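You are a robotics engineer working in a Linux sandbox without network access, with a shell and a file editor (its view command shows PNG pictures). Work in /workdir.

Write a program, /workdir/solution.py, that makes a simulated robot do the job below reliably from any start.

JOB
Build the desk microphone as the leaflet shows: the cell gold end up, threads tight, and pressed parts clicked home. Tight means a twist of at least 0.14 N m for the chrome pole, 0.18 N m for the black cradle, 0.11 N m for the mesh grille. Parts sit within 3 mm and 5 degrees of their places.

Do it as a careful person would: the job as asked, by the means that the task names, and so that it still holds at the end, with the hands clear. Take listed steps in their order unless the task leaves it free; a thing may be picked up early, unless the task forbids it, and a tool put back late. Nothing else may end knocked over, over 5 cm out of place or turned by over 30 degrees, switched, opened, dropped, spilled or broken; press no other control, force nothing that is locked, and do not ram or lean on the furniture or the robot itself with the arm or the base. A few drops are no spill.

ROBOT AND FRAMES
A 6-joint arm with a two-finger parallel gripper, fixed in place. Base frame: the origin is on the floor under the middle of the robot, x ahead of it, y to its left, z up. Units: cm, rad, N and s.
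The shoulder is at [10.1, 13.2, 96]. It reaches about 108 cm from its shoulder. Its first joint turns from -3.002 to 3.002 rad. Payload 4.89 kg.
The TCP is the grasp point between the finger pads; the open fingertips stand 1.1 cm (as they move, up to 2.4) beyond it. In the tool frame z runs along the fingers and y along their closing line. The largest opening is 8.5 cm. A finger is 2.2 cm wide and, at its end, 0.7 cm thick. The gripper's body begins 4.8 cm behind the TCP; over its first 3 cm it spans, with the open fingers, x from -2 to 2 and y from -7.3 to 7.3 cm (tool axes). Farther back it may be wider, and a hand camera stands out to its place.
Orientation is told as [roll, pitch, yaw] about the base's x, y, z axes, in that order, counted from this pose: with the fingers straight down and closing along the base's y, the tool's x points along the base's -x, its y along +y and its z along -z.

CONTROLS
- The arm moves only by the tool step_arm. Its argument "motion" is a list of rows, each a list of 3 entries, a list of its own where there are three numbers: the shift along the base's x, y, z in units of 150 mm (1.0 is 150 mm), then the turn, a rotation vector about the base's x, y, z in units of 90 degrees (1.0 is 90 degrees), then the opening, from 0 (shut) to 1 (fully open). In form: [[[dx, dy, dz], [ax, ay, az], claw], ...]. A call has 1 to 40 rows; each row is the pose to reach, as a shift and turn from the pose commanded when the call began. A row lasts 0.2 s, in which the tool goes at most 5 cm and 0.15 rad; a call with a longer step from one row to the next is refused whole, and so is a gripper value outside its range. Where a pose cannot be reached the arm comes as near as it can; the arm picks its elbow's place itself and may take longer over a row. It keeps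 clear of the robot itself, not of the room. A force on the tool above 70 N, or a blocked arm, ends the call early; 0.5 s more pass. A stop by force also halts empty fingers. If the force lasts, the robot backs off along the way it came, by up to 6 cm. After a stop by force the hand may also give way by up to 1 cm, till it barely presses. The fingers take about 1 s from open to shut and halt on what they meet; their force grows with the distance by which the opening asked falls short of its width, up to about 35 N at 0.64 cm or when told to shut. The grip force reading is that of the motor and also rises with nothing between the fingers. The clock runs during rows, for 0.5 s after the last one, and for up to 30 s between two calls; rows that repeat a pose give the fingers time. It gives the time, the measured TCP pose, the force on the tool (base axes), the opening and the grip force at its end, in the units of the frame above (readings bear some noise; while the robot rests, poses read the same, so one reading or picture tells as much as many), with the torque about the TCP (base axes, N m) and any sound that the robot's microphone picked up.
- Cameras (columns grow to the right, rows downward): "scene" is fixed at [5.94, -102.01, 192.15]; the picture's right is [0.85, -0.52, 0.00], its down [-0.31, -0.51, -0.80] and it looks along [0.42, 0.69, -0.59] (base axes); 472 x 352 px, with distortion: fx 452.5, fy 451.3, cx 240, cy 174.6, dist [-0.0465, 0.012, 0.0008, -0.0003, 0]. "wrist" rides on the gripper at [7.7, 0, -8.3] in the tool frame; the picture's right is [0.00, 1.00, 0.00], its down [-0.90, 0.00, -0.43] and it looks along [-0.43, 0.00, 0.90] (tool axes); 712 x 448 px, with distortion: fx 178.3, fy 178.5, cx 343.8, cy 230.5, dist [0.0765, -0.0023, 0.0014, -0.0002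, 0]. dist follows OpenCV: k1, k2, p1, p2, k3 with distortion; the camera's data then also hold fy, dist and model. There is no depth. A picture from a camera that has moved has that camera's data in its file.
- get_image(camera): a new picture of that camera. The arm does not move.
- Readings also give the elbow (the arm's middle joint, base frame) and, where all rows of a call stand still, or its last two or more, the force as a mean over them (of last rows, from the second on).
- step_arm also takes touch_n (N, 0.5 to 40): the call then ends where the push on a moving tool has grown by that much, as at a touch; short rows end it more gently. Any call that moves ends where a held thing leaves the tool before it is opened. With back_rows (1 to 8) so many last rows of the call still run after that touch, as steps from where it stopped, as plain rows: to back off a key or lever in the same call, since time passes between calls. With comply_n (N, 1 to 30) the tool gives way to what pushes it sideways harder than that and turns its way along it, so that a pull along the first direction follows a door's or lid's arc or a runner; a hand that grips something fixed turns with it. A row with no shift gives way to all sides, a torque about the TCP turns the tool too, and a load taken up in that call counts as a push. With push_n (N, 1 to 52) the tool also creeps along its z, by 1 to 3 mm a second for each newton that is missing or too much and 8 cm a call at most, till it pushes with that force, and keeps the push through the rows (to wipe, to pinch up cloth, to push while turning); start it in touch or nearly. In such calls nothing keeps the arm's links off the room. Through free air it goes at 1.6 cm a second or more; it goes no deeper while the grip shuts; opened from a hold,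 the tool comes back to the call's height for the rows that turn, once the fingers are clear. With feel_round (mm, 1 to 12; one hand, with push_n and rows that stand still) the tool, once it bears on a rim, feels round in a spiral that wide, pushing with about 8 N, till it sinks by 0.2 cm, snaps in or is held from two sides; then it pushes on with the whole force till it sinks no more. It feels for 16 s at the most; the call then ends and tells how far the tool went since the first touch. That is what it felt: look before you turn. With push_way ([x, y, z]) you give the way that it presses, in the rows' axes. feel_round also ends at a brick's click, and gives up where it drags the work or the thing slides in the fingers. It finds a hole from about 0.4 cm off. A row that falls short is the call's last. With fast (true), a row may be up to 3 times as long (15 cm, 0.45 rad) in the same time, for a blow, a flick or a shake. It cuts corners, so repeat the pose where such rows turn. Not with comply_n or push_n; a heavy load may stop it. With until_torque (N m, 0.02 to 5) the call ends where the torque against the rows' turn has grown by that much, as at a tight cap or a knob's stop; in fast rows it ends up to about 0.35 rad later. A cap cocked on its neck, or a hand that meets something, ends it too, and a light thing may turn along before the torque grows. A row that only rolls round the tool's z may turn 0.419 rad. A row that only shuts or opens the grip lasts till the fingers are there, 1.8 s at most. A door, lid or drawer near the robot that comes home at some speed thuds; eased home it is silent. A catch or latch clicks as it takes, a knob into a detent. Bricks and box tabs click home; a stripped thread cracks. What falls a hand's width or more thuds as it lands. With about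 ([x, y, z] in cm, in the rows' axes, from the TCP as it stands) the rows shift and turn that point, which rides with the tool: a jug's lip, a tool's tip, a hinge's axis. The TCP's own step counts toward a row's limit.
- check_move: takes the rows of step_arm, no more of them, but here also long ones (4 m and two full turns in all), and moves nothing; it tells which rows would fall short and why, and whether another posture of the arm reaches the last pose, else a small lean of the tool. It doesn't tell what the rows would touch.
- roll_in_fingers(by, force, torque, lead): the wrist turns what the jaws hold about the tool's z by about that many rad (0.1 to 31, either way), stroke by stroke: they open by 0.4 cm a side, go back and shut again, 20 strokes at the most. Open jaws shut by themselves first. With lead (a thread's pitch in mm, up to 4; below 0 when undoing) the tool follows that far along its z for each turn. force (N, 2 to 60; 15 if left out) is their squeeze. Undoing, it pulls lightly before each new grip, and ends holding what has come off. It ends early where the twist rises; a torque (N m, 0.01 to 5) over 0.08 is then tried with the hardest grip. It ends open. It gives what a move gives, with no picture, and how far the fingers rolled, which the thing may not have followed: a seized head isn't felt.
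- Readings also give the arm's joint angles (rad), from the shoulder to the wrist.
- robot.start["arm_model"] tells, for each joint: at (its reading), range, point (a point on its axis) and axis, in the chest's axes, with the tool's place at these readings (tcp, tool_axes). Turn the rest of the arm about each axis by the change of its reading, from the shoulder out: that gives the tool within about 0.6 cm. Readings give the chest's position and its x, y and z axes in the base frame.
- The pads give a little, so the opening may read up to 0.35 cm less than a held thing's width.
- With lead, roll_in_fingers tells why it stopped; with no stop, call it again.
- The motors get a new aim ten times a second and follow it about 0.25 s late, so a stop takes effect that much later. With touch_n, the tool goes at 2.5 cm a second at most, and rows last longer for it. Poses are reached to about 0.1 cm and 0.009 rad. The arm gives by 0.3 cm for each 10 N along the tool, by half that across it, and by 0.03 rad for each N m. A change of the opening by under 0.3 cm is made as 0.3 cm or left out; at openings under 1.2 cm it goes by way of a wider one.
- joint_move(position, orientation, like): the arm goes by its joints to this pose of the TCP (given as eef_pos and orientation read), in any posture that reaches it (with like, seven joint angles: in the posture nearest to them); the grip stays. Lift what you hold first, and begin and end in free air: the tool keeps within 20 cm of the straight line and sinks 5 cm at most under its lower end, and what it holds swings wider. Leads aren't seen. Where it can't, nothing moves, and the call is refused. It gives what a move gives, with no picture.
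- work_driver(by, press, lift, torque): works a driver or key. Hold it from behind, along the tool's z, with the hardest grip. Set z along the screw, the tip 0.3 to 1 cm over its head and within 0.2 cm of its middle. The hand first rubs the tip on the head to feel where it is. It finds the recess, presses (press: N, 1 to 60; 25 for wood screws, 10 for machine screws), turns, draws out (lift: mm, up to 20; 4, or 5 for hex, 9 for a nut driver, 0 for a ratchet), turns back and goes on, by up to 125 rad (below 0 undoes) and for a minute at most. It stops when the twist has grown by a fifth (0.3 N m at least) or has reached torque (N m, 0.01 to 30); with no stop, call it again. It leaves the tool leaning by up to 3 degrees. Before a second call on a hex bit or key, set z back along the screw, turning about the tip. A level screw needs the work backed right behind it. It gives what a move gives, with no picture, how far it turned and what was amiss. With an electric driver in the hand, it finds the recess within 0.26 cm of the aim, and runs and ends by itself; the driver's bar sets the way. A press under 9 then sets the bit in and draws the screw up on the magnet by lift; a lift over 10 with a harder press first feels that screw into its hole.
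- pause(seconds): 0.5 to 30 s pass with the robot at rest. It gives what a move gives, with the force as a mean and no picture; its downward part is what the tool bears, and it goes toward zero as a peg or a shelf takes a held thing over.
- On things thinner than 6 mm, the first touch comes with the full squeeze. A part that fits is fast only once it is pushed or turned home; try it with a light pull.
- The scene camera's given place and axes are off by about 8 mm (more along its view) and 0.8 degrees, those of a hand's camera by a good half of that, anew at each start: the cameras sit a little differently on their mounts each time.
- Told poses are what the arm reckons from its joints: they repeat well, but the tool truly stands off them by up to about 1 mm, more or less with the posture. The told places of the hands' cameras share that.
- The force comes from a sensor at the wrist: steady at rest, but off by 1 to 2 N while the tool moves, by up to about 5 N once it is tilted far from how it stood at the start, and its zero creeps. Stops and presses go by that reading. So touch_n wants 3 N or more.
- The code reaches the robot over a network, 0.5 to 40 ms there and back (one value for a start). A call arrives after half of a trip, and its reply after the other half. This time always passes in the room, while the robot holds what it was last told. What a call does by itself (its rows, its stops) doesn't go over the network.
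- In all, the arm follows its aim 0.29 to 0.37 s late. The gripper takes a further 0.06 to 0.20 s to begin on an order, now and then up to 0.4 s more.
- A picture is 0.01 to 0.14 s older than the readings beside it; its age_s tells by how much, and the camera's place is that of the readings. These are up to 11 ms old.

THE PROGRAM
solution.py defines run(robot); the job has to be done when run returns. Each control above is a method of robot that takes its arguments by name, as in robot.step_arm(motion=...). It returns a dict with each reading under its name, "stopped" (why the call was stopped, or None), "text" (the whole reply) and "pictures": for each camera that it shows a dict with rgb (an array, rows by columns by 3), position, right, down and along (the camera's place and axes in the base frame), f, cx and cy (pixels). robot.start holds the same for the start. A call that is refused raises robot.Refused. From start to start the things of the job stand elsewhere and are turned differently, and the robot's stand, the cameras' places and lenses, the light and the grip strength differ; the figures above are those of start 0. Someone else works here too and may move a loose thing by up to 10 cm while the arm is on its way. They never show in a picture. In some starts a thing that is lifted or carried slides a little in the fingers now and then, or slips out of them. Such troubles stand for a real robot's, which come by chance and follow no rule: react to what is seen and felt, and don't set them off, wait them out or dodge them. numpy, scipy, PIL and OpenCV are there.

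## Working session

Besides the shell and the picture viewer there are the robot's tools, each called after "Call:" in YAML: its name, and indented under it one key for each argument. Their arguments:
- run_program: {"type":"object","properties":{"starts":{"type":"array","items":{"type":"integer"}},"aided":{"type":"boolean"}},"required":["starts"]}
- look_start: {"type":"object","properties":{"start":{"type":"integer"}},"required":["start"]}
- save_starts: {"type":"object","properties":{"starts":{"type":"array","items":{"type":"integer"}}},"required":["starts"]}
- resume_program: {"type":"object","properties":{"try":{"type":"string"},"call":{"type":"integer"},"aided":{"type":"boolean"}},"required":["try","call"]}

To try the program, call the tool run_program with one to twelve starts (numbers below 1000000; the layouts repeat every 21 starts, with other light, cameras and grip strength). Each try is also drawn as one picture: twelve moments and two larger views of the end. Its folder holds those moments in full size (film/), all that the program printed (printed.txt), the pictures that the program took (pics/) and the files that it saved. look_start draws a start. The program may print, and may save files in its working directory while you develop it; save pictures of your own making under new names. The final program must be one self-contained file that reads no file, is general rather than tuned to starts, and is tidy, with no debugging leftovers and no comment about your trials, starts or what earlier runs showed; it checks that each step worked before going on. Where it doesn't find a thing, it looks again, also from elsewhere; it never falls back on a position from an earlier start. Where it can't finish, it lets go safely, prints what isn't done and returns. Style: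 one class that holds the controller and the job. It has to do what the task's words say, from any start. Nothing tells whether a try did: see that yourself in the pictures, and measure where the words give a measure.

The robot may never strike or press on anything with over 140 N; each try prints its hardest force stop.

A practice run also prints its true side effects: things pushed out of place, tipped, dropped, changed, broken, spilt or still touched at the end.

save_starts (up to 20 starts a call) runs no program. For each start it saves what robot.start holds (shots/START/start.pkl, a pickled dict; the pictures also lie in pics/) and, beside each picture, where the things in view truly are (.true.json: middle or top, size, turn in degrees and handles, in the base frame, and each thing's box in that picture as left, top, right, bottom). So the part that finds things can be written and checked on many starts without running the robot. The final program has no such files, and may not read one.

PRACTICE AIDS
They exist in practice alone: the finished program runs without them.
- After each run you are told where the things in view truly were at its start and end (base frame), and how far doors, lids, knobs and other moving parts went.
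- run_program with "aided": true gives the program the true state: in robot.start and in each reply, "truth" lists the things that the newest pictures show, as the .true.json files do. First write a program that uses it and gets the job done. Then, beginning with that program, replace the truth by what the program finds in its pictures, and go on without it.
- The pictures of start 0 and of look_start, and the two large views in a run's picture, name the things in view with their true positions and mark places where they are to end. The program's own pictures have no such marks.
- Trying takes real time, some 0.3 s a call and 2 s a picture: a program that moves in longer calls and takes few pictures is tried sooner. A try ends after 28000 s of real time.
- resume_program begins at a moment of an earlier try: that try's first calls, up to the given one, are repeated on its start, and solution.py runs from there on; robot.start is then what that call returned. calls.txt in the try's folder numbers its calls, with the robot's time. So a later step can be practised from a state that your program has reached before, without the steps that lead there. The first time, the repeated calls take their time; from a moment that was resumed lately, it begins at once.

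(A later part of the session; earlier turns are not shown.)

Call:
run_program:
  starts: [4,8,5]
  aided: true

```text
start 4: the program ran to its end; ended at 1504 s after 572 calls; force stops 0; side effects: mk shield on the floor; picture: runs/025_start4/film.png
truly, at the start (base frame, cm): round stand base middle [84.7, 16.6, 81.7], turned -87.0 degrees; red damping ring middle [76.6, 2.8, 80.4], turned -116.0 degrees; green cell middle [82.9, 0.1, 82.5], turned 140.0 degrees; chrome pole middle [90.9, 3.2, 81.1], turned 102.0 degrees; black cradle middle [88.6, 33.4, 82.1], turned -5.0 degrees; microphone barrel middle [79.8, 28.8, 84.3], turned -71.0 degrees; gold topped capsule middle [82.6, 35.0, 81.5], turned 90.0 degrees; mesh grille middle [80.3, 43.2, 82.1], turned 114.0 degrees; pop shield middle [78.8, -16.2, 92.1], turned -1.0 degrees
truly, at the end (base frame, cm): round stand base middle [84.6, 16.6, 81.7], turned -87.0 degrees; red damping ring middle [84.6, 16.6, 88.7], turned -125.0 degrees; chrome pole middle [84.6, 16.6, 86.2], turned 78.0 degrees; black cradle middle [84.6, 16.6, 91.2], turned -171.0 degrees; microphone barrel middle [84.6, 16.6, 95.2], turned -72.0 degrees; mesh grille middle [84.6, 16.6, 100.6], turned 70.0 degrees; leaflet middle [104.2, 18.0, 93.3], turned -90.0 degrees; pencil middle [102.3, -8.4, 88.9], turned -29.0 degrees; marker pen middle [105.3, -8.3, 87.1], turned 17.0 degrees; pen middle [102.6, -11.5, 87.5], turned 29.0 degrees; oak parts block middle [78.9, -11.0, 81.1], turned -91.0 degrees; pencil middle [107.8, -11.6, 88.9], turned 150.0 degrees; pen middle [104.9, -12.8, 87.5], turned 91.0 degrees; pen pot middle [105.0, -10.0, 84.9], turned -90.0 degrees
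truly, parts that move: top sideboard drawer slides from 0 (shut) to 308 (open) mm: 0 at the start, 0 to 0 on the way, 0 at the end; left sideboard door turns from 0 (shut) to 108 (open) degrees: 0 at the start, 0 to 0 on the way, 0 at the end
shield: the shield does not go in
shield: the fingers have not got hold of the shield
shield: the shield is not to be seen
shield: the shield is not where it was
shield: the shield is not to be seen
calls 448 pics 124 cpu 129 wall 660

start 8: the program ran to its end; ended at 401 s after 139 calls; force stops 0; side effects: none; picture: runs/025_start8/film.png
truly, at the start (base frame, cm): round stand base middle [79.6, 3.2, 81.7], turned -96.0 degrees; red damping ring middle [71.9, -12.5, 80.4], turned 172.0 degrees; green cell middle [87.2, -7.5, 82.5], turned 66.0 degrees; chrome pole middle [79.7, -10.5, 81.1], turned -162.0 degrees; black cradle middle [74.7, 23.3, 82.1], turned -37.0 degrees; microphone barrel middle [85.2, 29.2, 81.9], turned 106.0 degrees; gold topped capsule middle [85.4, 15.0, 81.5], turned -151.0 degrees; mesh grille middle [75.0, 35.5, 82.1], turned 148.0 degrees; pop shield middle [78.9, -28.1, 92.1], turned -5.0 degrees
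truly, at the end (base frame, cm): round stand base middle [79.6, 3.2, 81.7], turned -96.0 degrees; red damping ring middle [71.9, -12.5, 80.4], turned 172.0 degrees; green cell middle [87.2, -7.5, 82.5], turned 66.0 degrees; chrome pole middle [88.8, -27.1, 83.9], turned 115.0 degrees; black cradle middle [74.7, 23.3, 82.1], turned -37.0 degrees; microphone barrel middle [85.2, 29.2, 81.9], turned 106.0 degrees; gold topped capsule middle [85.4, 15.0, 81.5], turned -151.0 degrees; mesh grille middle [75.0, 35.5, 82.1], turned 148.0 degrees; pop shield middle [78.9, -28.1, 92.1], turned -5.0 degrees; pen middle [97.6, -21.5, 87.5], turned 29.0 degrees; pencil middle [97.3, -18.4, 88.9], turned -29.0 degrees; pen middle [99.9, -22.8, 87.5], turned 91.0 degrees; oak parts block middle [79.3, -22.9, 81.1], turned -95.0 degrees; marker pen middle [100.3, -18.3, 87.1], turned 17.0 degrees; pencil middle [102.8, -21.6, 88.9], turned 150.0 degrees; pen pot middle [100.0, -20.0, 84.9], turned -90.0 degrees
truly, parts that move: top sideboard drawer slides from 0 (shut) to 308 (open) mm: 0 at the start, 0 to 0 on the way, 0 at the end
pole: the pole is not where it was
pole: the pole is not where it was
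pole: the pole is not where it was
pole: the pole is not where it was
pole: the pole is not where it was
calls 80 pics 59 cpu 110 wall 230

start 5: the program ran to its end; ended at 325 s after 115 calls; force stops 0; side effects: none; picture: runs/025_start5/film.png
truly, at the start (base frame, cm): round stand base middle [83.0, 17.3, 81.7], turned 11.0 degrees; red damping ring middle [88.3, 4.0, 80.4], turned -19.0 degrees; green cell middle [77.2, 5.1, 82.5], turned 178.0 degrees; chrome pole middle [74.6, -4.9, 81.1], turned 100.0 degrees; black cradle middle [78.9, 33.1, 82.1], turned -79.0 degrees; microphone barrel middle [86.2, 41.6, 81.9], turned 12.0 degrees; gold topped capsule middle [76.3, 40.7, 81.5], turned 143.0 degrees; mesh grille middle [88.2, 32.0, 82.1], turned 47.0 degrees; pop shield middle [81.6, -9.0, 92.1], turned 1.0 degrees
truly, at the end (base frame, cm): round stand base middle [83.0, 17.3, 81.7], turned 11.0 degrees; red damping ring middle [88.3, 4.0, 80.4], turned -19.0 degrees; green cell middle [77.2, 5.1, 82.5], turned 178.0 degrees; chrome pole middle [74.6, -4.9, 81.1], turned 100.0 degrees; black cradle middle [78.9, 33.1, 82.1], turned -79.0 degrees; microphone barrel middle [86.2, 41.6, 81.9], turned 12.0 degrees; gold topped capsule middle [76.3, 40.7, 81.5], turned 143.0 degrees; mesh grille middle [88.2, 32.0, 82.1], turned 47.0 degrees; leaflet middle [104.2, 23.0, 93.3], turned -90.0 degrees; oak parts block middle [81.5, -3.8, 81.1], turned -89.0 degrees; top sideboard drawer middle [87.2, 7.0, 63.0], slid to 0.0 (shut 0.0, open 30.8); pencil middle [102.3, -3.4, 88.9], turned -29.0 degrees; pen middle [102.6, -6.5, 87.5], turned 29.0 degrees; pen pot middle [105.0, -5.0, 84.9], turned -90.0 degrees; pen middle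 [107.5, -3.6, 87.5], turned -152.0 degrees; pen middle [104.9, -7.8, 87.5], turned 91.0 degrees
truly, parts that move: top sideboard drawer slides from 0 (shut) to 308 (open) mm: 0 at the start, 0 to 0 on the way, 0 at the end
pole: the pole cannot be got at
pole: the pole cannot be got at
pole: the pole cannot be got at
pole: the pole cannot be got at
pole: the pole cannot be got at
calls 64 pics 51 cpu 110 wall 207
```

```bash
cd /workdir/dev; python show.py 025_start4 "screw |screw$|screw step|press|offer/feel|offer step|offer/(sight|refit)|\) fit|examine fit" | grep -v "/settle\|/grip" | cut -c1-215 | grep -v "screw/roll 1[0-9]\? \|screw/roll [0-9] " | head -90
```

```text
24 examine FIT stack moved [ 1.4 -0.3  0. ] 0.0deg err [-0.   0.3  0. ] tilt 0 col 2.88 lin 0.44 area 13618
24 examine FIT stack moved [0.9 1.1 0. ] 0.0deg err [-0.5  1.8  0. ] tilt 0 col 2.51 lin 0.45 area 13965
56 (pole)/offer/sight_held FIT pole moved [-15.9   3.7 -10.1] 14.8deg err [-16.2   4.8 -10.5] tilt 0 col 0.66 lin 0.37 area 1499
56 (pole)/offer/refit FIT base moved [ 0.1 -0.5  0. ] 0.0deg err [-0.2  0.5  0. ] tilt 0 col 2.79 lin 0.44 area 10007
58 (pole)/offer/feel_towards 21 touch_n=4 t149 [84.71 16.7  87.87] q6 -2.80 F [0.3, -0.3, -1.7] Tz 0.0 w 2.2 row 11: touch
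109 (pole)/examine FIT stack moved [ 0.3 -0.8  0. ] 0.0deg err [0.  0.2 0. ] tilt 0 col 2.62 lin 0.46 area 8464
109 (pole)/examine FIT stack moved [0.1 0.4 0. ] 0.0deg err [-0.2  1.4  0. ] tilt 0 col 2.38 lin 0.47 area 8453
109 (pole) FIT pole moved [ 0.  0. -1.] 0.0deg err [-0.1  0.8 -1.5] tilt 0 col 0.18 lin 0.45 area 1848
126 (ring)/offer/sight_held FIT ring moved [ 3.7 -0.5 -7.1] 4.3deg err [ 4.   0.1 -7.7] tilt 0 col 2.95 lin 0.73 area 1163
126 (ring)/offer/refit FIT base moved [-0.9  0.9  0. ] 0.0deg err [-1.   1.7  0. ] tilt 0 col 2.57 lin 0.46 area 6748
130 (ring)/offer/feel_towards 25 touch_n=4 t344 [84.62 16.68 90.79] q6 0.20 F [0.6, 0.2, 1.4] Tz 0.0 w 3.08 row 21: touch
137 (ring)/examine FIT stack moved [-0.2  0.5  0. ] 0.0deg err [-0.3  1.3  0. ] tilt 0 col 2.19 lin 0.51 area 8437
137 (ring)/examine FIT stack moved [ 0.2 -0.   0. ] 0.0deg err [0.1 0.8 0. ] tilt 0 col 2.55 lin 0.47 area 8702
137 (ring) FIT ring moved [ 0.   0.  -0.2] 0.0deg err [ 0.9  1.1 -0.7] tilt 0 col 2.84 lin 0.56 area 1857
156 (cradle)/offer/sight_held FIT cradle moved [-0.4 -0.4  5.4] 4.1deg err [-2.1  1.  -0.8] tilt 3 col 2.85 lin 0.38 area 4695
156 (cradle)/offer/refit FIT base moved [-0.8  0.8  0. ] 0.0deg err [-0.9  1.8  0. ] tilt 0 col 2.77 lin 0.40 area 6485
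159 (cradle)/offer/feel_towards 19 touch_n=4 t413 [84.59 16.72 92.56] q6 -2.79 F [-3.6, -0.7, 0.5] Tz 0.01 w 4.77 row 14: touch
212 (cradle)/examine FIT stack moved [-0.7 -0.7  0. ] 0.0deg err [-0.8  0.4  0. ] tilt 0 col 2.52 lin 0.43 area 8314
212 (cradle)/examine FIT stack moved [-0.4  0.3  0. ] 0.0deg err [-0.5  1.4  0. ] tilt 0 col 2.54 lin 0.46 area 8047
212 (cradle) FIT cradle moved [ 0.   0.  -0.2] 0.0deg err [-0.7  0.9 -0.2] tilt 0 col 2.76 lin 0.44 area 5665
230 (barrel)/offer/sight_held FIT barrel moved [-0.2  0.6 -0.8] 0.7deg err [-0.8  0.7 -1. ] tilt 0 col 1.17 lin 0.55 area 5059
230 (barrel)/offer/refit FIT base moved [-0.6  0.1  0. ] 0.0deg err [-1.3  1.   0. ] tilt 0 col 2.80 lin 0.51 area 3770
232 (barrel)/offer/feel_towards 28 touch_n=4 t623 [84.69 16.67 96.52] q6 -0.21 F [0.7, -0.7, 1.2] Tz 0.01 w 3.8 row 24: touch
233 (barrel)/press 29 touch_n=27 t630 [84.72 16.68 96.39] q6 -0.21 F [-1.3, -0.8, 20.6] Tz 0.0 w 3.8 heard: snap
240 (barrel)/examine FIT stack moved [ 0.4 -1.8  0. ] 0.0deg err [-0.2 -0.9  0. ] tilt 0 col 2.18 lin 0.46 area 5617
240 (barrel)/examine FIT stack moved [-0.1  0.3  0. ] 0.0deg err [-0.7  1.2  0. ] tilt 0 col 2.30 lin 0.42 area 5774
240 (barrel) FIT barrel moved [ 0.   0.  -2.6] 0.0deg err [-0.5  0.2 -2.6] tilt 0 col 1.51 lin 0.48 area 3951
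258 (cell)/offer/sight_held FIT cell moved [ 1.5 -0.4 -5.3] 1.8deg err [ 2.2 -0.3 -5.3] tilt 0 col 2.92 lin 0.70 area 673
258 (cell)/offer/refit FIT base moved [-1.1  1.6  0. ] 0.0deg err [-1.6  1.8  0. ] tilt 0 col 2.68 lin 0.49 area 2437
262 (cell)/offer/feel_towards 39 touch_n=4 t693 [ 84.63  16.65 102.05] q6 0.28 F [0.9, -0.3, 1.0] Tz -0.01 w 1.41 row 33: touch
269 (cell)/examine FIT stack moved [-1.5  1.8  0. ] 0.0deg err [-2.  2.  0.] tilt 0 col 2.40 lin 0.39 area 5324
269 (cell)/examine FIT stack moved [ 1.2 -1.   0. ] 0.0deg err [ 0.7 -0.8  0. ] tilt 0 col 2.16 lin 0.43 area 5287
269 (cell) FIT cell moved [ 0.   0.  -0.4] 0.0deg err [-0.6  0.6 -0.4] tilt 0 col 2.67 lin 0.54 area 610
289 (capsule)/offer/sight_held FIT capsule moved [-0.8  0.4 -0.5] 2.7deg err [-1.1  1.2  0.1] tilt 0 col 2.59 lin 0.70 area 1723
289 (capsule)/offer/refit FIT base moved [-1.5  0.7  0. ] 0.0deg err [-2.1  1.3  0. ] tilt 0 col 2.69 lin 0.49 area 2883
293 (capsule)/offer/feel_towards 25 touch_n=4 t760 [ 84.66  16.65 101.73] q6 0.42 F [1.4, -0.2, 0.7] Tz 0.0 w 2.75 row 19: touch
294 (capsule)/press 29 touch_n=27 t767 [ 84.69  16.62 101.63] q6 0.42 F [1.3, 1.6, 21.8] Tz 0.06 w 2.75 heard: snap
301 (capsule)/examine FIT stack moved [-0.5  0.4  0. ] 0.0deg err [-1.2  1.   0. ] tilt 0 col 2.14 lin 0.42 area 5588
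301 (capsule)/examine FIT stack moved [-0.3  1.3  0. ] 0.0deg err [-0.9  1.9  0. ] tilt 0 col 2.07 lin 0.49 area 5301
301 (capsule) FIT capsule moved [0.  0.  0.3] 0.0deg err [-1.   1.4  0.3] tilt 0 col 2.38 lin 0.61 area 2333
337 (grille)/offer/sight_held FIT grille moved [-11.2  -1.1 -27.6] 32.2deg err [-11.5  -0.9 -25.4] tilt 1 col 2.65 lin 0.23 area 3285
337 (grille)/offer/refit FIT base moved [ 0.5 -0.1  0. ] 0.0deg err [-0.6  1.3  0. ] tilt 0 col 2.92 lin 0.48 area 2745
339 (grille)/offer/feel_towards 38 touch_n=4 t874 [ 84.63  16.71 101.31] q6 -2.81 F [0.8, -3.2, -0.7] Tz 0.0 w 4.16 row 29: touch
377 (grille)/examine FIT stack moved [-0.7  0.   0. ] 0.0deg err [-0.8  1.5  0. ] tilt 0 col 2.35 lin 0.48 area 6601
377 (grille)/examine FIT stack moved [-0.2 -0.7  0. ] 0.0deg err [-0.3  0.8  0. ] tilt 0 col 2.57 lin 0.41 area 5866
377 (grille) FIT grille moved [0.  0.  1.3] 0.0deg err [-0.5  1.1  0.3] tilt 0 col 2.46 lin 0.52 area 4794
414 (shield)/offer/sight_held FIT shield moved [-1.4  1.7 -6.8] 2.1deg err [-0.2  1.2 -4.5] tilt 1 col 1.04 lin 0.47 area 1744
414 (shield)/offer/refit FIT base moved [ 0.  -0.2  0. ] 0.0deg err [-0.5  1.   0. ] tilt 0 col 2.78 lin 0.47 area 7769
417 (shield)/offer/feel_towards 22 touch_n=4 t1099 [85.45 10.39 88.07] q6 -2.44 F [3.3, -2.4, 0.4] Tz 0.09 w 1.56 row 9: touch
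418 (shield)/offer 4 push_n=8 feel_round=4 t1102 [85.52 10.34 87.34] q6 -2.46 F [2.9, -2.3, 2.1] Tz 0.03 w 1.56 the tool went since the first touch: [0.06, -0.03, -0.7] | row 4: it sank and bears again, or is held f
419 (shield)/offer 9 push_n=1 t1105 [85.53 10.35 87.38] q6 -2.46 F [2.3, -2.0, 0.5] Tz 0.04 w 1.56 
447 examine FIT stack moved [-2.5  1.1  0. ] 0.0deg err [-1.4  1.6  0. ] tilt 0 col 2.35 lin 0.46 area 6189
447 examine FIT stack moved [-0.9 -0.6  0. ] 0.0deg err [ 0.1 -0.1  0. ] tilt 0 col 2.45 lin 0.43 area 5878
504 examine FIT stack moved [-1.7  1.   0. ] 0.0deg err [-0.9  2.2  0. ] tilt 0 col 2.43 lin 0.49 area 6821
504 examine FIT stack moved [-0.1 -0.8  0. ] 0.0deg err [0.7 0.3 0. ] tilt 0 col 2.50 lin 0.42 area 5684
525 examine FIT stack moved [ 0.1 -1.9  0. ] 0.0deg err [ 0.1 -0.3  0. ] tilt 0 col 2.41 lin 0.47 area 6036
525 examine FIT stack moved [ 0.5 -1.   0. ] 0.0deg err [0.4 0.7 0. ] tilt 0 col 2.60 lin 0.42 area 6194
572 examine FIT stack moved [-2.1  0.3  0. ] 0.0deg err [-1.5  2.   0. ] tilt 0 col 2.43 lin 0.49 area 6822
572 examine FIT stack moved [-0.8 -1.7  0. ] 0.0deg err [-0.2 -0.1  0. ] tilt 0 col 2.54 lin 0.43 area 5658
```

```bash
cd /workdir/dev; python show.py 025_start4 "\(shield\)|back_off|setback" | cut -c1-235 | grep -v "travel [0-9]" | head -60
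```

```text
394 (shield)/fetch_shield/find_socket FIT socket moved [0. 0. 0.] 1.7deg err None tilt None col 2.89 lin 0.28 area 2480
401 (shield)/fetch_shield/confirm/refit FIT shield moved [1.8 0.  0. ] 15.0deg err [0.8 1.  0.5] tilt 0 col 1.38 lin 0.47 area 7855
405 (shield)/fetch_shield/take/confirm/refit FIT shield moved [-0.8 -0.8  0. ] 7.6deg err [0.  0.2 0.5] tilt 0 col 1.57 lin 0.48 area 9478
406 d)/fetch_shield/take/close_on/settle/glide 5  t1079 [ 76.17 -18.16  89.13] q6 -1.22 F [0.8, -0.3, -3.6] Tz 0.1 w 3.33 
407 d)/fetch_shield/take/close_on/settle/glide 4  t1080 [ 76.17 -18.16  89.13] q6 -1.21 F [0.5, -0.1, -3.7] Tz 0.08 w 3.33 
408 d)/fetch_shield/take/close_on/settle/glide 4  t1082 [ 76.16 -18.17  89.04] q6 -1.21 F [0.6, -0.2, -3.6] Tz 0.08 w 3.33 
409 d)/fetch_shield/take/close_on/feel_towards 15 touch_n=4 t1086 [ 77.96 -16.73  86.02] q6 -1.17 F [0.5, -0.4, -3.4] Tz 0.1 w 3.33 
410 (shield)/fetch_shield/take/close_on/grip 1  t1087 [ 77.96 -16.73  86.02] q6 -1.17 F [0.4, -0.2, -3.2] Tz 0.09 w 1.6 
411 (shield)/fetch_shield/take/sight_held FIT shield moved [ 2.1  1.5 -3. ] 0.7deg err [ 1.7  2.2 -3.5] tilt 0 col 1.21 lin 0.44 area 1652
412 (shield)/fetch_shield/take/glide 6  t1089 [ 77.95 -16.72  88.99] q6 -1.17 F [0.8, 0.1, -4.8] Tz 0.05 w 1.6 
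414 (shield)/offer/sight_held FIT shield moved [-1.4  1.7 -6.8] 2.1deg err [-0.2  1.2 -4.5] tilt 1 col 1.04 lin 0.47 area 1744
414 (shield)/offer/refit FIT base moved [ 0.  -0.2  0. ] 0.0deg err [-0.5  1.   0. ] tilt 0 col 2.78 lin 0.47 area 7769
415 (shield)/offer/settle/glide 5  t1096 [85.44 10.42 88.86] q6 -2.44 F [2.6, -2.3, 0.8] Tz 0.06 w 1.56 
416 (shield)/offer/settle/glide 4  t1097 [85.45 10.43 88.84] q6 -2.44 F [2.5, -2.5, 0.4] Tz 0.03 w 1.56 
417 (shield)/offer/feel_towards 22 touch_n=4 t1099 [85.45 10.39 88.07] q6 -2.44 F [3.3, -2.4, 0.4] Tz 0.09 w 1.56 row 9: touch
418 (shield)/offer 4 push_n=8 feel_round=4 t1102 [85.52 10.34 87.34] q6 -2.46 F [2.9, -2.3, 2.1] Tz 0.03 w 1.56 the tool went since the first touch: [0.06, -0.03, -0.7] | row 4: it sank and bears again, or is held from two sides
419 (shield)/offer 9 push_n=1 t1105 [85.53 10.35 87.38] q6 -2.46 F [2.3, -2.0, 0.5] Tz 0.04 w 1.56 
419 (shield)/offer SETBACK ('the shield does not go in',)
420 back_off/feel_towards 13 touch_n=8 t1108 [85.55 10.38 90.36] q6 -2.46 F [2.4, -2.3, 0.1] Tz 0.03 w 1.56 
422 back_off/set_down/sight_held FIT shield moved [ -3.7  -2.5 -10.5] 8.6deg err [-5.2 -2.7 -7.7] tilt 1 col 1.31 lin 0.44 area 1736
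423 back_off/set_down/feel_towards 22 touch_n=4 t1116 [ 77.97 -16.76  86.31] q6 -1.17 F [0.5, -0.1, -2.9] Tz 0.06 w 1.56 row 13: touch
424 back_off/set_down/let_go/grip 1  t1117 [ 77.97 -16.76  86.31] q6 -1.17 F [0.3, 0.1, -3.5] Tz 0.04 w 3.36 
425 back_off/set_down/let_go/glide 6  t1119 [ 75.91 -18.31  89.79] q6 -1.22 F [0.7, 0.2, -4.2] Tz 0.07 w 3.36 
464 (shield)/fetch_shield/find_socket FIT socket moved [0. 0. 0.] 0.4deg err None tilt None col 2.90 lin 0.29 area 2559
471 (shield)/fetch_shield/confirm/refit FIT shield moved [ 0.7 -1.1  0. ] 6.4deg err [0.4 0.7 0.5] tilt 0 col 1.47 lin 0.47 area 6706
475 (shield)/fetch_shield/take/confirm/refit FIT shield moved [-0.2 -0.1  0. ] 13.6deg err [671.1 674.6 915.5] tilt 91 col 0.82 lin 0.36 area 9357
476 d)/fetch_shield/take/close_on/settle/glide 6  t1259 [ 77.16 -13.12  89.16] q6 0.77 F [-1.3, 0.7, -1.0] Tz 0.08 w 3.29 
477 d)/fetch_shield/take/close_on/settle/glide 4  t1260 [ 77.24 -13.16  89.17] q6 0.77 F [-1.4, 0.9, -1.2] Tz 0.09 w 3.29 
478 d)/fetch_shield/take/close_on/settle/glide 4  t1262 [ 77.17 -13.08  89.05] q6 0.77 F [-1.4, 0.9, -1.1] Tz 0.08 w 3.29 
479 d)/fetch_shield/take/close_on/feel_towards 15 touch_n=4 t1265 [ 78.25 -15.26  86.05] q6 0.74 F [-1.3, 0.9, -0.7] Tz 0.08 w 3.29 
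480 (shield)/fetch_shield/take/close_on/grip 1  t1266 [ 78.18 -15.35  86.07] q6 0.74 F [-1.5, 1.3, -1.2] Tz 0.09 w 0.0 
481 (shield)/fetch_shield/take/close_on/grip 1  t1268 [ 78.18 -15.35  86.07] q6 0.74 F [-1.4, 1.2, -0.9] Tz 0.08 w 3.29 
482 (shield)/fetch_shield/take/close_on/glide 6  t1270 [ 77.21 -13.16  89.14] q6 0.77 F [-1.2, 0.3, -1.8] Tz 0.07 w 3.29 
482 (shield)/fetch_shield/take/close_on SETBACK ('the fingers have not got hold of the shield',)
504 (shield) SETBACK ('the shield is not to be seen',)
542 (shield)/fetch_shield/find_socket FIT socket moved [0. 0. 0.] 1.0deg err None tilt None col 2.86 lin 0.29 area 2563
549 (shield)/fetch_shield/confirm/refit FIT shield moved [-119.7  279.5    0. ] 30.0deg err [514.7 643.1 802. ] tilt 91 col 0.16 lin 0.00 area 6349
549 (shield)/fetch_shield/confirm SETBACK ('the shield is not where it was',)
572 (shield) SETBACK ('the shield is not to be seen',)
```

```bash
cd /workdir; ls; ls src dev runs | head -120; wc -l src/*
```

```text
data
dev
mk.sh
pics
runs
shots
solution.py
src
start0
tab.py
dev:
calib.py
calib2.py
cam.py
chk_fing.py
dv.py
ex1.py
ex2.py
ex3.py
exlib.py
kin.py
lay.py
learn.py
mont.py
p1.py
p2.py
plan1.py
plan2.py
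rec.py
show.py
side.py
t1.py
t10.py
t11.py
t12.py
t13.py
t2.py
t20.py
t3.py
t4.py
t5.py
t6.py
t7.py
t8.py
t9.py
top.py
vis.py
wrap.py

runs:
002_start1
004_start2
005_start2
007_start17
008_start0
008_start1
008_start2
008_start3
008_start4
008_start5
008_start6
008_start7
008_start8
008_start9
009_start10
009_start11
009_start12
009_start13
009_start14
009_start15
009_start16
009_start18
009_start19
009_start20
010_start3
011_start3
012_start3
013_start3
014_start3
015_start3
016_start3
017_start3
018_start3
019_start3
020_start3
021_start3
022_start4
023_start4
024_start4
025_start4
025_start5
025_start8

src:
a_geom.py
b_arm.py
b_shapes.py
c_cam.py
d_fit.py
e_plan.py
f_job.py
  138 src/a_geom.py
   68 src/b_arm.py
   84 src/b_shapes.py
   90 src/c_cam.py
  213 src/d_fit.py
  194 src/e_plan.py
  448 src/f_job.py
 1235 total
```

```bash
cd /workdir; cat src/f_job.py
```

```text
# ---------------------------------------------------------------- the job

CAMERA = np.array([7.7, 0.0, -8.2])
# The camera's place in the leaflet's frame, and the hand's yaw and pitch in degrees.
VIEWPOINTS = [(-48, 6, 28, 0, 45), (-32, 32, 38, -10, 15), (-24, 34, 38, -70, 0), (-26, 22, 37, 0, -5), (-32, 5, 38, 0, 15),
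              (-26, -15, 38, 0, 0), (-32, -28, 38, 10, 15), (-24, -36, 38, 70, 0)]
SEARCH_ORDER = [('base', 'fern', 'books', 'cradle', 'capsule', 'ring'), ('shield', 'pen pot', 'block', 'barrel', 'grille', 'cell', 'pole')]
ATTEMPTS = 5


def plain_to_see(name, found):
    """Whether a fit shows the thing; the parts have to show their lines as well as their colours."""
    return found.colour > .3 and (found.lines > .22 or name not in PARTS)


class Setback(Exception):
    """A step has not gone as planned."""


class MicrophoneBuilder:
    """Drives the arm and builds the microphone, part by part."""

    def __init__(self, robot):
        self.robot, self.reply = robot, robot.start
        self.opening = OPEN
        self.mount = np.eye(4)
        self.top, self.walls, self.first_views = None, [], []
        self.things, self.built = {}, []
        self.held, self.hold, self.first_sight = None, None, None

    # ------------------------------------------------------------ moving

    @property
    def tool(self):
        return pose(self.reply['eef_pos'], Rotation.from_euler('xyz', self.reply['orientation']).as_matrix() @ hand_axes(0))

    def move(self, poses, still=3, **options):
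        """Goes through tool poses in one call. Tells whether a touch or twist that was asked for has ended it."""
        tool, poses = self.tool, np.array([*poses] + [poses[-1]] * still)
        rows = zip((poses[:, :3, 3] - tool[:3, 3]) / 15, rotation_between(tool, poses) / (np.pi / 2))
        try:
            self.reply = self.robot.step_arm(motion=[[shift.tolist(), swing.tolist(), self.opening / OPEN] for shift, swing in rows], **options)
        except self.robot.Refused as refusal:
            raise Setback(f'a move was refused: {refusal}')
        stop = self.reply['stopped'] or ''
        if self.held and ('left the tool' in stop or self.reply['opening'] < PARTS[self.held].width - .7):
            name, self.held = self.held, None
            raise Setback(f'the {name} has left the fingers')
        if stop and (not options or 'blocked' in stop):
            raise Setback(stop)
        return bool(stop)

    def follow(self, poses, rows=20, **options):
        """Goes through any number of poses, until something asked for ends it."""
        return any(self.move(poses[k:k + rows], **options) for k in range(0, len(poses), rows))

    def glide(self, goal):
        self.follow(straight(self.tool, goal, 1.5))

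    def settle(self, goal):
        """Goes to a pose close by and takes up what the play in the joints leaves of the move."""
        for _ in range(3):
            if length((goal - self.tool)[:3, 3]) > .04 or length((goal - self.tool)[:3, 2]) > .007:
                self.glide(goal)

    def roll(self, angle, step, **options):
        """Turns the tool about its own axis and tells whether a twist that was asked for has ended it."""
        for share in np.array_split(np.arange(int(abs(angle) / step) + 1), int(abs(angle) / min(2.4, 34 * step)) + 1):
            angles = angle / (int(abs(angle) / step) + 1) * np.arange(1, len(share) + 1)
            if self.move(self.tool @ pose(0 * Z, about(Z, angles)), 2, **options):
                return True
        return False

    def feel_towards(self, goal, slow=1.5, force=4):
        """Goes straight to a pose, the last stretch slowly, and tells whether a touch has ended it."""
        way = (goal - self.tool)[:3, 3]
        near = shifted(goal, -unit(way) * min(slow, length(way)))
        return self.follow(np.r_[straight(self.tool, near, .45), straight(near, goal, .15)], 37, touch_n=force)

    def grip(self, opening):
        self.opening = opening
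        self.move([self.tool], 0)

    def obstacles(self, *but):
        return self.walls + [one for name, at in self.things.items() if name not in but for one in placed(SHAPES[name].bulk, at)]

    def travel(self, goal, opening=None, avoid=()):
        """Goes to a pose through free air, setting the opening on the way."""
        solids = self.obstacles(self.held) + list(avoid) + [solid(TABLE * Z, 300, .3)]
        widest = max(self.reply['opening'], opening or 0)
        load = carry(np.linalg.inv(self.hold), SHAPES[self.held].faces[::12, :3]) if self.held else np.zeros((0, 3))
        poses = route(self.tool, goal, lambda tools: room(tools, min(widest, OPEN), solids, load), 0 if self.held else TABLE + 12)
        if poses is None:
            raise Setback('there is no clear way')
        self.opening = opening or self.opening
        self.follow(poses)
        if length((goal - self.tool)[:3, 3]) > 1:
            raise Setback('the arm has not got to its goal')

    # ------------------------------------------------------------ looking

    def look(self, is_top=None):
        picture = self.robot.get_image(camera='wrist')['pictures']['wrist']
        told = pose(picture['position'], np.column_stack([picture[key] for key in ('right', 'down', 'along')]))
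        view = SimpleNamespace(rgb=picture['rgb'], told=told, at=told @ self.mount, dist=[float(k) for k in picture['dist']],
                               lens=[float(picture[key]) for key in ('f', 'fy', 'cx', 'cy')], tool=self.tool, opening=self.reply['opening'])
        mask_hand(view, .15)
        develop(view, is_top or self.before_leaflet)
        return view

    def before_leaflet(self, points):
        ahead, aside, _ = carry(np.linalg.inv(self.things['leaflet']), points).T
        return (ahead > -29) & (ahead < -10) & (abs(aside) < 45)

    def screens(self, *but):
        """The solids that may hide something in a picture."""
        return [one for name, at in self.things.items() if name not in (*but, self.held) for one in placed(SHAPES[name].solids, at)]

    def find_leaflet(self):
        """Looks for the leaflet, which stands behind the parts, first where the room's camera is aimed."""
        camera = self.robot.start['pictures']['scene']
        aim = camera['position'] + (TABLE - camera['position'][2]) / camera['along'][2] * np.array(camera['along'])
        for swing in (0, .3, -.3, .7, -.7):
            spot = SHOULDER + about(Z, swing) @ (aim - SHOULDER)
            bearing = heading(spot - SHOULDER)
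            self.travel(pose(SHOULDER + about(Z, bearing) @ [55, 0, 26], hand_axes(bearing, .45)), OPEN)
            view = self.look(lambda points: length(points - spot) < 25)
            spots = spots_on(pose(spot, about(Z, bearing)) @ pose(20 * X), 30, 45, 2)
            found = search([view], [], SHAPES['leaflet'], pose(spots[:, None], about(Z, bearing + np.arange(-.7, .7, .08))).reshape(-1, 4, 4), [])
            if found and found.colour > .4 and found.lines > .25:
                self.things['leaflet'] = found.at
                return
        raise Setback('the leaflet is not to be seen')

    def tour(self, offset):
        """Pictures of the whole top, taken from above everything on it."""
        leaflet, views = self.things['leaflet'], []
        for *place, yaw, pitch in VIEWPOINTS:
            tool = leaflet @ pose(place + offset, hand_axes(yaw * DEGREE, pitch * DEGREE)) @ pose(-CAMERA)
            while joints_for(tool)[2] < .35:
                tool = shifted(tool, unit((SHOULDER - tool[:3, 3]) * [1, 1, 0]))
            self.travel(tool, OPEN, [solid(leaflet @ pose(-12 * X), 22, 24.5, 90)] * bool(views))
            views.append(self.look())
        return views

    def survey(self, attempt):
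        """Finds the top and everything on it, from other viewpoints at later attempts."""
        if 'leaflet' not in self.things:
            self.find_leaflet()
        views = self.tour((attempt > 2) * about(Z, 2.4 * attempt) @ [3, 0, 0])
        self.put('leaflet', self.refit('leaflet', views, .8).at)
        at, depth, width, _ = self.top = self.top or find_top(views, self.things['leaflet'])
        self.walls = [solid(at @ pose((depth + 20) * X), 20, 200, 200)] + [solid(at @ pose(side * (width + 19) * Y), 200, 200, 20) for side in (-1, 1)]
        for name in [name for name in self.things if name not in ('leaflet', *self.built)]:
            if not plain_to_see(name, self.refit(name, views, .2)):
                del self.things[name]
        for names in SEARCH_ORDER:
            for name in names:
                if name not in self.things:
                    self.locate(name, views)
            small = {name: at for name, at in self.things.items() if name == 'base' or name in PARTS}
            self.mount = calibrated(views, small, self.mount)
            for view in views + self.first_views:
                view.at = view.told @ self.mount
                mask_hand(view, .1)
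            for name in [name for name in self.things if name not in self.built]:
                self.put(name, self.refit(name, views, .2).at)
        self.first_views = self.first_views or views

    def locate(self, name, views):
        """Searches the pictures for a thing, first among what is new in them."""
        body, (at, depth, width, _) = SHAPES[name], self.top
        spots = spots_on(at, depth, width - 5, max(.6, body.radius / 4))
        if name == 'block' and 'shield' in self.things and upright(self.things['shield']):
            spots = spots[length(spots - self.things['shield'][:3, 3]) < 7]
        for before in [self.first_views] * bool(self.first_views) + [[]]:
            found = search(views, before, body, candidates(views, before, name, spots, self.obstacles()), self.screens())
            if found and plain_to_see(name, found):
                return self.put(name, found.at)

    def put(self, name, at):
        """Notes where a thing is; what is built goes with the base."""
        self.things[name] = at
        if name == 'base':
            self.things.update({part: at @ seat(part) for part in self.built})

    def refit(self, name, views, shift):
        at = self.things[name]
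        round_and_upright = name not in ('shield', 'block', 'books', 'leaflet') and abs(at[2, 2]) > .95
        return fit(views, SHAPES[name], at, on_top(shift, 0 if round_and_upright else .05), self.screens(name))

    def examine(self, names):
        """Measures the axis of the base with those parts on it from two opposite sides, which cancels the camera's errors."""
        body, base, views = stack(names), self.things['base'], []
        tools = base @ spins(24) @ pose((body.height + 4) * Z, hand_axes(0))
        gaps, rolls = np.minimum(room(tools, OPEN, self.obstacles()), 2), joints_for(tools)[:, 5]
        first = np.argmax(np.minimum(gaps, np.roll(gaps, 12)) - .1 * abs(abs(rolls) - np.pi / 2) - .01 * abs(rolls - joints_for(self.tool)[5]))
        for tool in tools[[first, first - 12]]:
            self.travel(tool, OPEN)
            views.append(self.look())
        fits = [fit([view], body, base, on_top(.15, 0), self.screens('base', *names), 400) for view in views]
        if min(found.colour for found in fits) < .3:
            raise Setback('the microphone does not look as it should')
        self.put('base', np.mean([found.at for found in fits], 0))
        return views

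    def study(self, point, away):
        """Slanting pictures of a point from up to three sides that lie far apart."""
        tools = drawn_back(pose(point) @ spins(24) @ pose(0 * Z, hand_axes(0, .6)), away)
        tools = tools[room(tools, 6, self.obstacles()) > 1.5]
        if not len(tools):
            raise Setback('there is no room for a close look')
        sides = tools[:, :3, 2] * [1, 1, 0]
        apart = length(sides[:, None] - sides) ** .5
        trio = np.unravel_index(np.argmax(apart[:, :, None] + apart[:, None] + apart), apart.shape + (len(tools),))
        views = []
        for tool in sorted(tools[list(set(trio))], key=lambda tool: joints_for(tool)[5]):
            self.travel(tool, 6)
            views.append(self.look())
        return views

    def find_socket(self):
        """Finds which way the base is turned, and gives the frame in which the socket lies as it is seen."""
        body, base, rng = SHAPES['socket'], self.things['base'], np.random.default_rng(0)
        views, screens = self.study(base[:3, 3] + 2 * Z, 15), self.screens()

        def score(at):
            seen = [marks(view, body, at, screens, 200, rng) for view in views]
            colours, lines = np.sum([agreement(one, at, 1.5) for one in seen], 0)
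            return colours / sum(one.area.sum() + 1 for one in seen) + 8 * lines / sum(one.span.sum() + 1 for one in seen)

        base = max(base @ spins(90), key=score)
        views += self.study(carry(base, SOCKET + 2.5 * Z[None])[0], 7)
        found = fit(views, body, base, on_top(0, .02), screens, 400)
        if found.colour < .4 or found.lines < .22:
            raise Setback('the socket is not to be seen')
        self.put('base', found.at)

    # ------------------------------------------------------------ taking and setting down

    def approach(self, name, hold):
        """Brings the open hand before a part."""
        self.travel(drawn_back(self.things[name] @ hold, lead(name, hold)), PARTS[name].width + GAPE)

    def confirm(self, name, views):
        """Corrects a part's place from close up."""
        found = self.refit(name, views, .3)
        if not plain_to_see(name, found):
            raise Setback(f'the {name} is not where it was')
        self.things[name] = found.at

    def close_on(self, name, hold):
        part, tool = PARTS[name], self.things[name] @ hold
        before = drawn_back(tool, lead(name, hold) - .5)
        self.settle(before)
        blocked = self.feel_towards(tool, .6) and length((tool - self.tool)[:3, 3]) > .35
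        if not blocked:
            self.grip(part.shut)
        if blocked or not -.45 < self.reply['opening'] - part.width < .25:
            self.grip(part.width + GAPE)
            self.glide(before)
            del self.things[name]
            raise Setback(f'the fingers have not got hold of the {name}')
        self.things[name] = shifted(self.things[name], (self.tool - tool)[:3, 3] @ tool[:3, 1] * tool[:3, 1])
        self.held, self.hold = name, np.linalg.inv(self.things[name]) @ self.tool

    def let_go(self):
        name, self.held = self.held, None
        self.grip(PARTS[name].width + GAPE)
        self.glide(drawn_back(self.tool, lead(name, self.hold)))

    def take(self, name, holds, views=()):
        """Picks a part up with the last of the grasps; those before it only centre it."""
        self.approach(name, holds[0])
        self.confirm(name, [self.look(), *views])
        for hold, following in zip(holds, holds[1:]):
            self.close_on(name, hold)
            self.let_go()
            self.approach(name, following)
        self.close_on(name, holds[-1])
        self.sight_held(self.look())
        self.glide(shifted(self.tool, LIFT * Z))

    def sight_held(self, view):
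        """Where the held part appears in the tool's frame. It can only slide and swivel between the pads."""
        across, closing, along = view.tool[:3, :3].T
        found = fit([view], SHAPES[self.held], view.tool @ np.linalg.inv(self.hold), freedoms([.2 * across, .2 * along, .03 * closing], [.04 * closing]),
                    count=400, rounds=12)
        return np.linalg.inv(view.tool) @ found.at

    def set_down(self, goal):
        name = self.held
        self.travel(shifted(goal @ self.hold, LIFT * Z))
        self.sight_held(self.look())
        self.feel_towards(shifted(goal @ self.hold, -Z), 2)
        self.things[name] = goal
        self.let_go()

    def free_spots(self, name):
        """Spots for setting a part down, the roomiest and nearest first, with what each costs."""
        at, depth, width, _ = self.top
        spots = spots_on(at, depth - 5, width - 6, 2)
        spots = spots[length((spots - SHOULDER)[:, :2]) < 88]
        gaps = distance(self.obstacles(name), spots[:, None] + np.outer([.5, 4, 9], Z)).min(1) - SHAPES[name].radius
        costs = .5 * np.maximum(6 - gaps, 0) + .03 * length(spots - self.things[name][:3, 3])
        best = [k for k in np.argsort(costs) if gaps[k] > 1.5]
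        return spots[best], costs[best]

    def plan_shift(self, name):
        """A grasp and a goal that stand a part on a free spot, or else lay it down so that it can be stood up next."""
        at, solids = self.things[name], self.obstacles(name)
        spots, costs = self.free_spots(name)
        keep = list(islice((k for k, spot in enumerate(spots) if plan_centring(name, pose(spot), solids, .45) is not None), 20))
        goals = pose(spots[keep])[:, None] @ spins(16)
        plan = plan_transfer(name, at, (0, 12, 24, 35, 45, 55, 65, 80), goals, costs[keep], solids)
        if plan or name == 'ring':
            return plan
        goals, costs = (pose(spots[:60])[:, None] @ rests(name, 12)[1]).reshape(-1, 4, 4), np.repeat(costs[:60], 12)
        raising = grasp(name, 50 * DEGREE, np.mean(PARTS[name].stretch), -.5)
        keep = np.flatnonzero(room_to_handle(name, goals, raising, solids) > 1.3)[:80]
        return plan_transfer(name, at, (60, 75, 83, 90, 97, 105, 120, 135), goals[keep, None] @ spins(48), costs[keep], solids)

    def fetch(self, name):
        """Takes a round part from above, centred; first stands it up where it lies or is hard to get at."""
        for _ in range(5):
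            holds = plan_centring(name, self.things[name], self.obstacles(name))
            if holds is not None:
                return self.take(name, holds)
            plan = self.plan_shift(name)
            if not plan:
                break
            self.take(name, [plan[0]])
            self.set_down(plan[1])
        raise Setback(f'the {name} cannot be got at')

    def fetch_shield(self):
        """Takes the shield by its sleeve in a way that suits the socket, and gives the tool's pose with it seated."""
        self.find_socket()
        base, views = self.things['base'], self.study(carry(self.things['shield'], 3 * Z[None])[0], 8)
        self.confirm('shield', views)
        solids = self.obstacles('shield', 'base') + placed(SHAPES['base'].solids + SHAPES['socket'].solids, base)
        plan = plan_transfer('shield', self.things['shield'], (30, 37, 45, 55), (base @ seat('shield') @ spins(2))[None], np.zeros(1), solids)
        if not plan:
            raise Setback('the shield cannot be got at')
        self.take('shield', [plan[0]], views)
        return plan[1] @ self.hold

    # ------------------------------------------------------------ fitting

    def rise(self):
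        """How far the held part is above its seat."""
        return (self.tool @ np.linalg.inv(self.hold))[2, 3] - TABLE - PARTS[self.held].seat

    def rolls(self):
        """Poses of the tool with the held part seated, over the longest clear sweep of the wrist in the screwing sense."""
        name = self.held
        tool = self.things['base'] @ seat(name) @ self.hold
        tools = self.things['base'] @ seat(name) @ pose(0 * Z, about(Z, joints_for(tool)[5] - np.arange(-2.8, 2.81, .07))) @ self.hold
        clear = room(tools, PARTS[name].width + GAPE, self.obstacles(name, 'base', *self.built)) > .8
        return max(np.split(tools[clear], np.flatnonzero(np.diff(np.flatnonzero(clear)) > 1) + 1), key=len)

    def offer(self, name, seated):
        """Carries the held part over its seat and lowers it till it bears."""
        part, over = PARTS[name], (SHAPES['socket'] if name == 'shield' else stack(self.built)).height - PARTS[name].seat
        self.travel(shifted(seated, (over + 2.5) * Z))
        view = self.look()
        self.sight_held(view)
        self.refit('base', [view], .2)
        self.settle(shifted(seated, (over + .6) * Z))
        self.feel_towards(shifted(seated, -.6 * Z), over + 1.2)
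        if self.rise() > part.loose + .17:
            self.move([self.tool], push_n=8, feel_round=4, push_way=[0, 0, -1])
            self.move([self.tool], 8, push_n=1, push_way=[0, 0, -1])
        if self.rise() > part.loose + .35:
            raise Setback(f'the {name} does not go in')

    def screw(self, name, sweep):
        part, (first, last) = PARTS[name], joints_for(sweep[[0, -1]])[:, 5]
        for _ in range(int(7 * 2 * np.pi / (last - first)) + 1):
            if self.roll(last - joints_for(self.tool)[5], .07, push_n=6, until_torque=part.twist):
                return
            height = self.tool[2, 3]
            self.held = None
            self.grip(part.width + GAPE)
            self.roll(first - joints_for(self.tool)[5], .35)
            self.settle(shifted(sweep[0], (height - sweep[0, 2, 3]) * Z))
            self.grip(part.shut)
            self.held = name
        raise Setback(f'the {name} does not get tight')

    def press(self, name):
        self.follow(straight(self.tool, shifted(self.tool, -1.3 * Z), .05), 30, touch_n=27)
        if 'snap' not in self.reply['text']:
            raise Setback(f'the {name} has not clicked')

    def assemble(self, name):
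        part = PARTS[name]
        if name not in self.things:
            raise Setback(f'the {name} is not to be seen')
        if name == 'shield':
            self.offer(name, self.fetch_shield())
        else:
            self.fetch(name)
            sweep = self.rolls()
            self.offer(name, sweep[0] if part.fixing == 'screw' else sweep[np.argmin(length(rotation_between(self.tool, sweep)))])
        if part.fixing == 'screw':
            self.screw(name, sweep)
        elif part.fixing == 'press':
            self.press(name)
        self.things[name] = self.things['base'] @ seat(name)
        self.let_go()
        views = self.study(carry(self.things[name], 3 * Z[None])[0], 8) if name == 'shield' else self.examine(self.built + [name])
        fit(views, SHAPES[name], self.things['base'] @ seat(name), freedoms([.2 * Z]), self.screens(name))
        self.built.append(name)
        self.put('base', self.things['base'])

    def back_off(self):
        """Puts back what is held, or lets go of it where it is stuck, and gets the hand clear."""
        if self.held and not self.feel_towards(shifted(self.tool, LIFT * Z), .6, 8):
            self.set_down(self.things[self.held])
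        elif self.held:
            self.let_go()
        elif self.opening < self.reply['opening'] + .1 and self.opening < 3:
            self.grip(self.reply['opening'] + GAPE)

    def build(self):
        lost = True
        for name in PARTS:
            for attempt in range(ATTEMPTS):
                try:
                    if lost:
                        self.back_off()
                        self.survey(attempt)
                        self.examine([part for part in self.built if part != 'shield'])
                    lost = True
                    self.assemble(name)
                    lost = False
                    break
                except Setback as setback:
                    print(f'{name}: {setback}')
            else:
                return


def run(robot):
    MicrophoneBuilder(robot).build()
```

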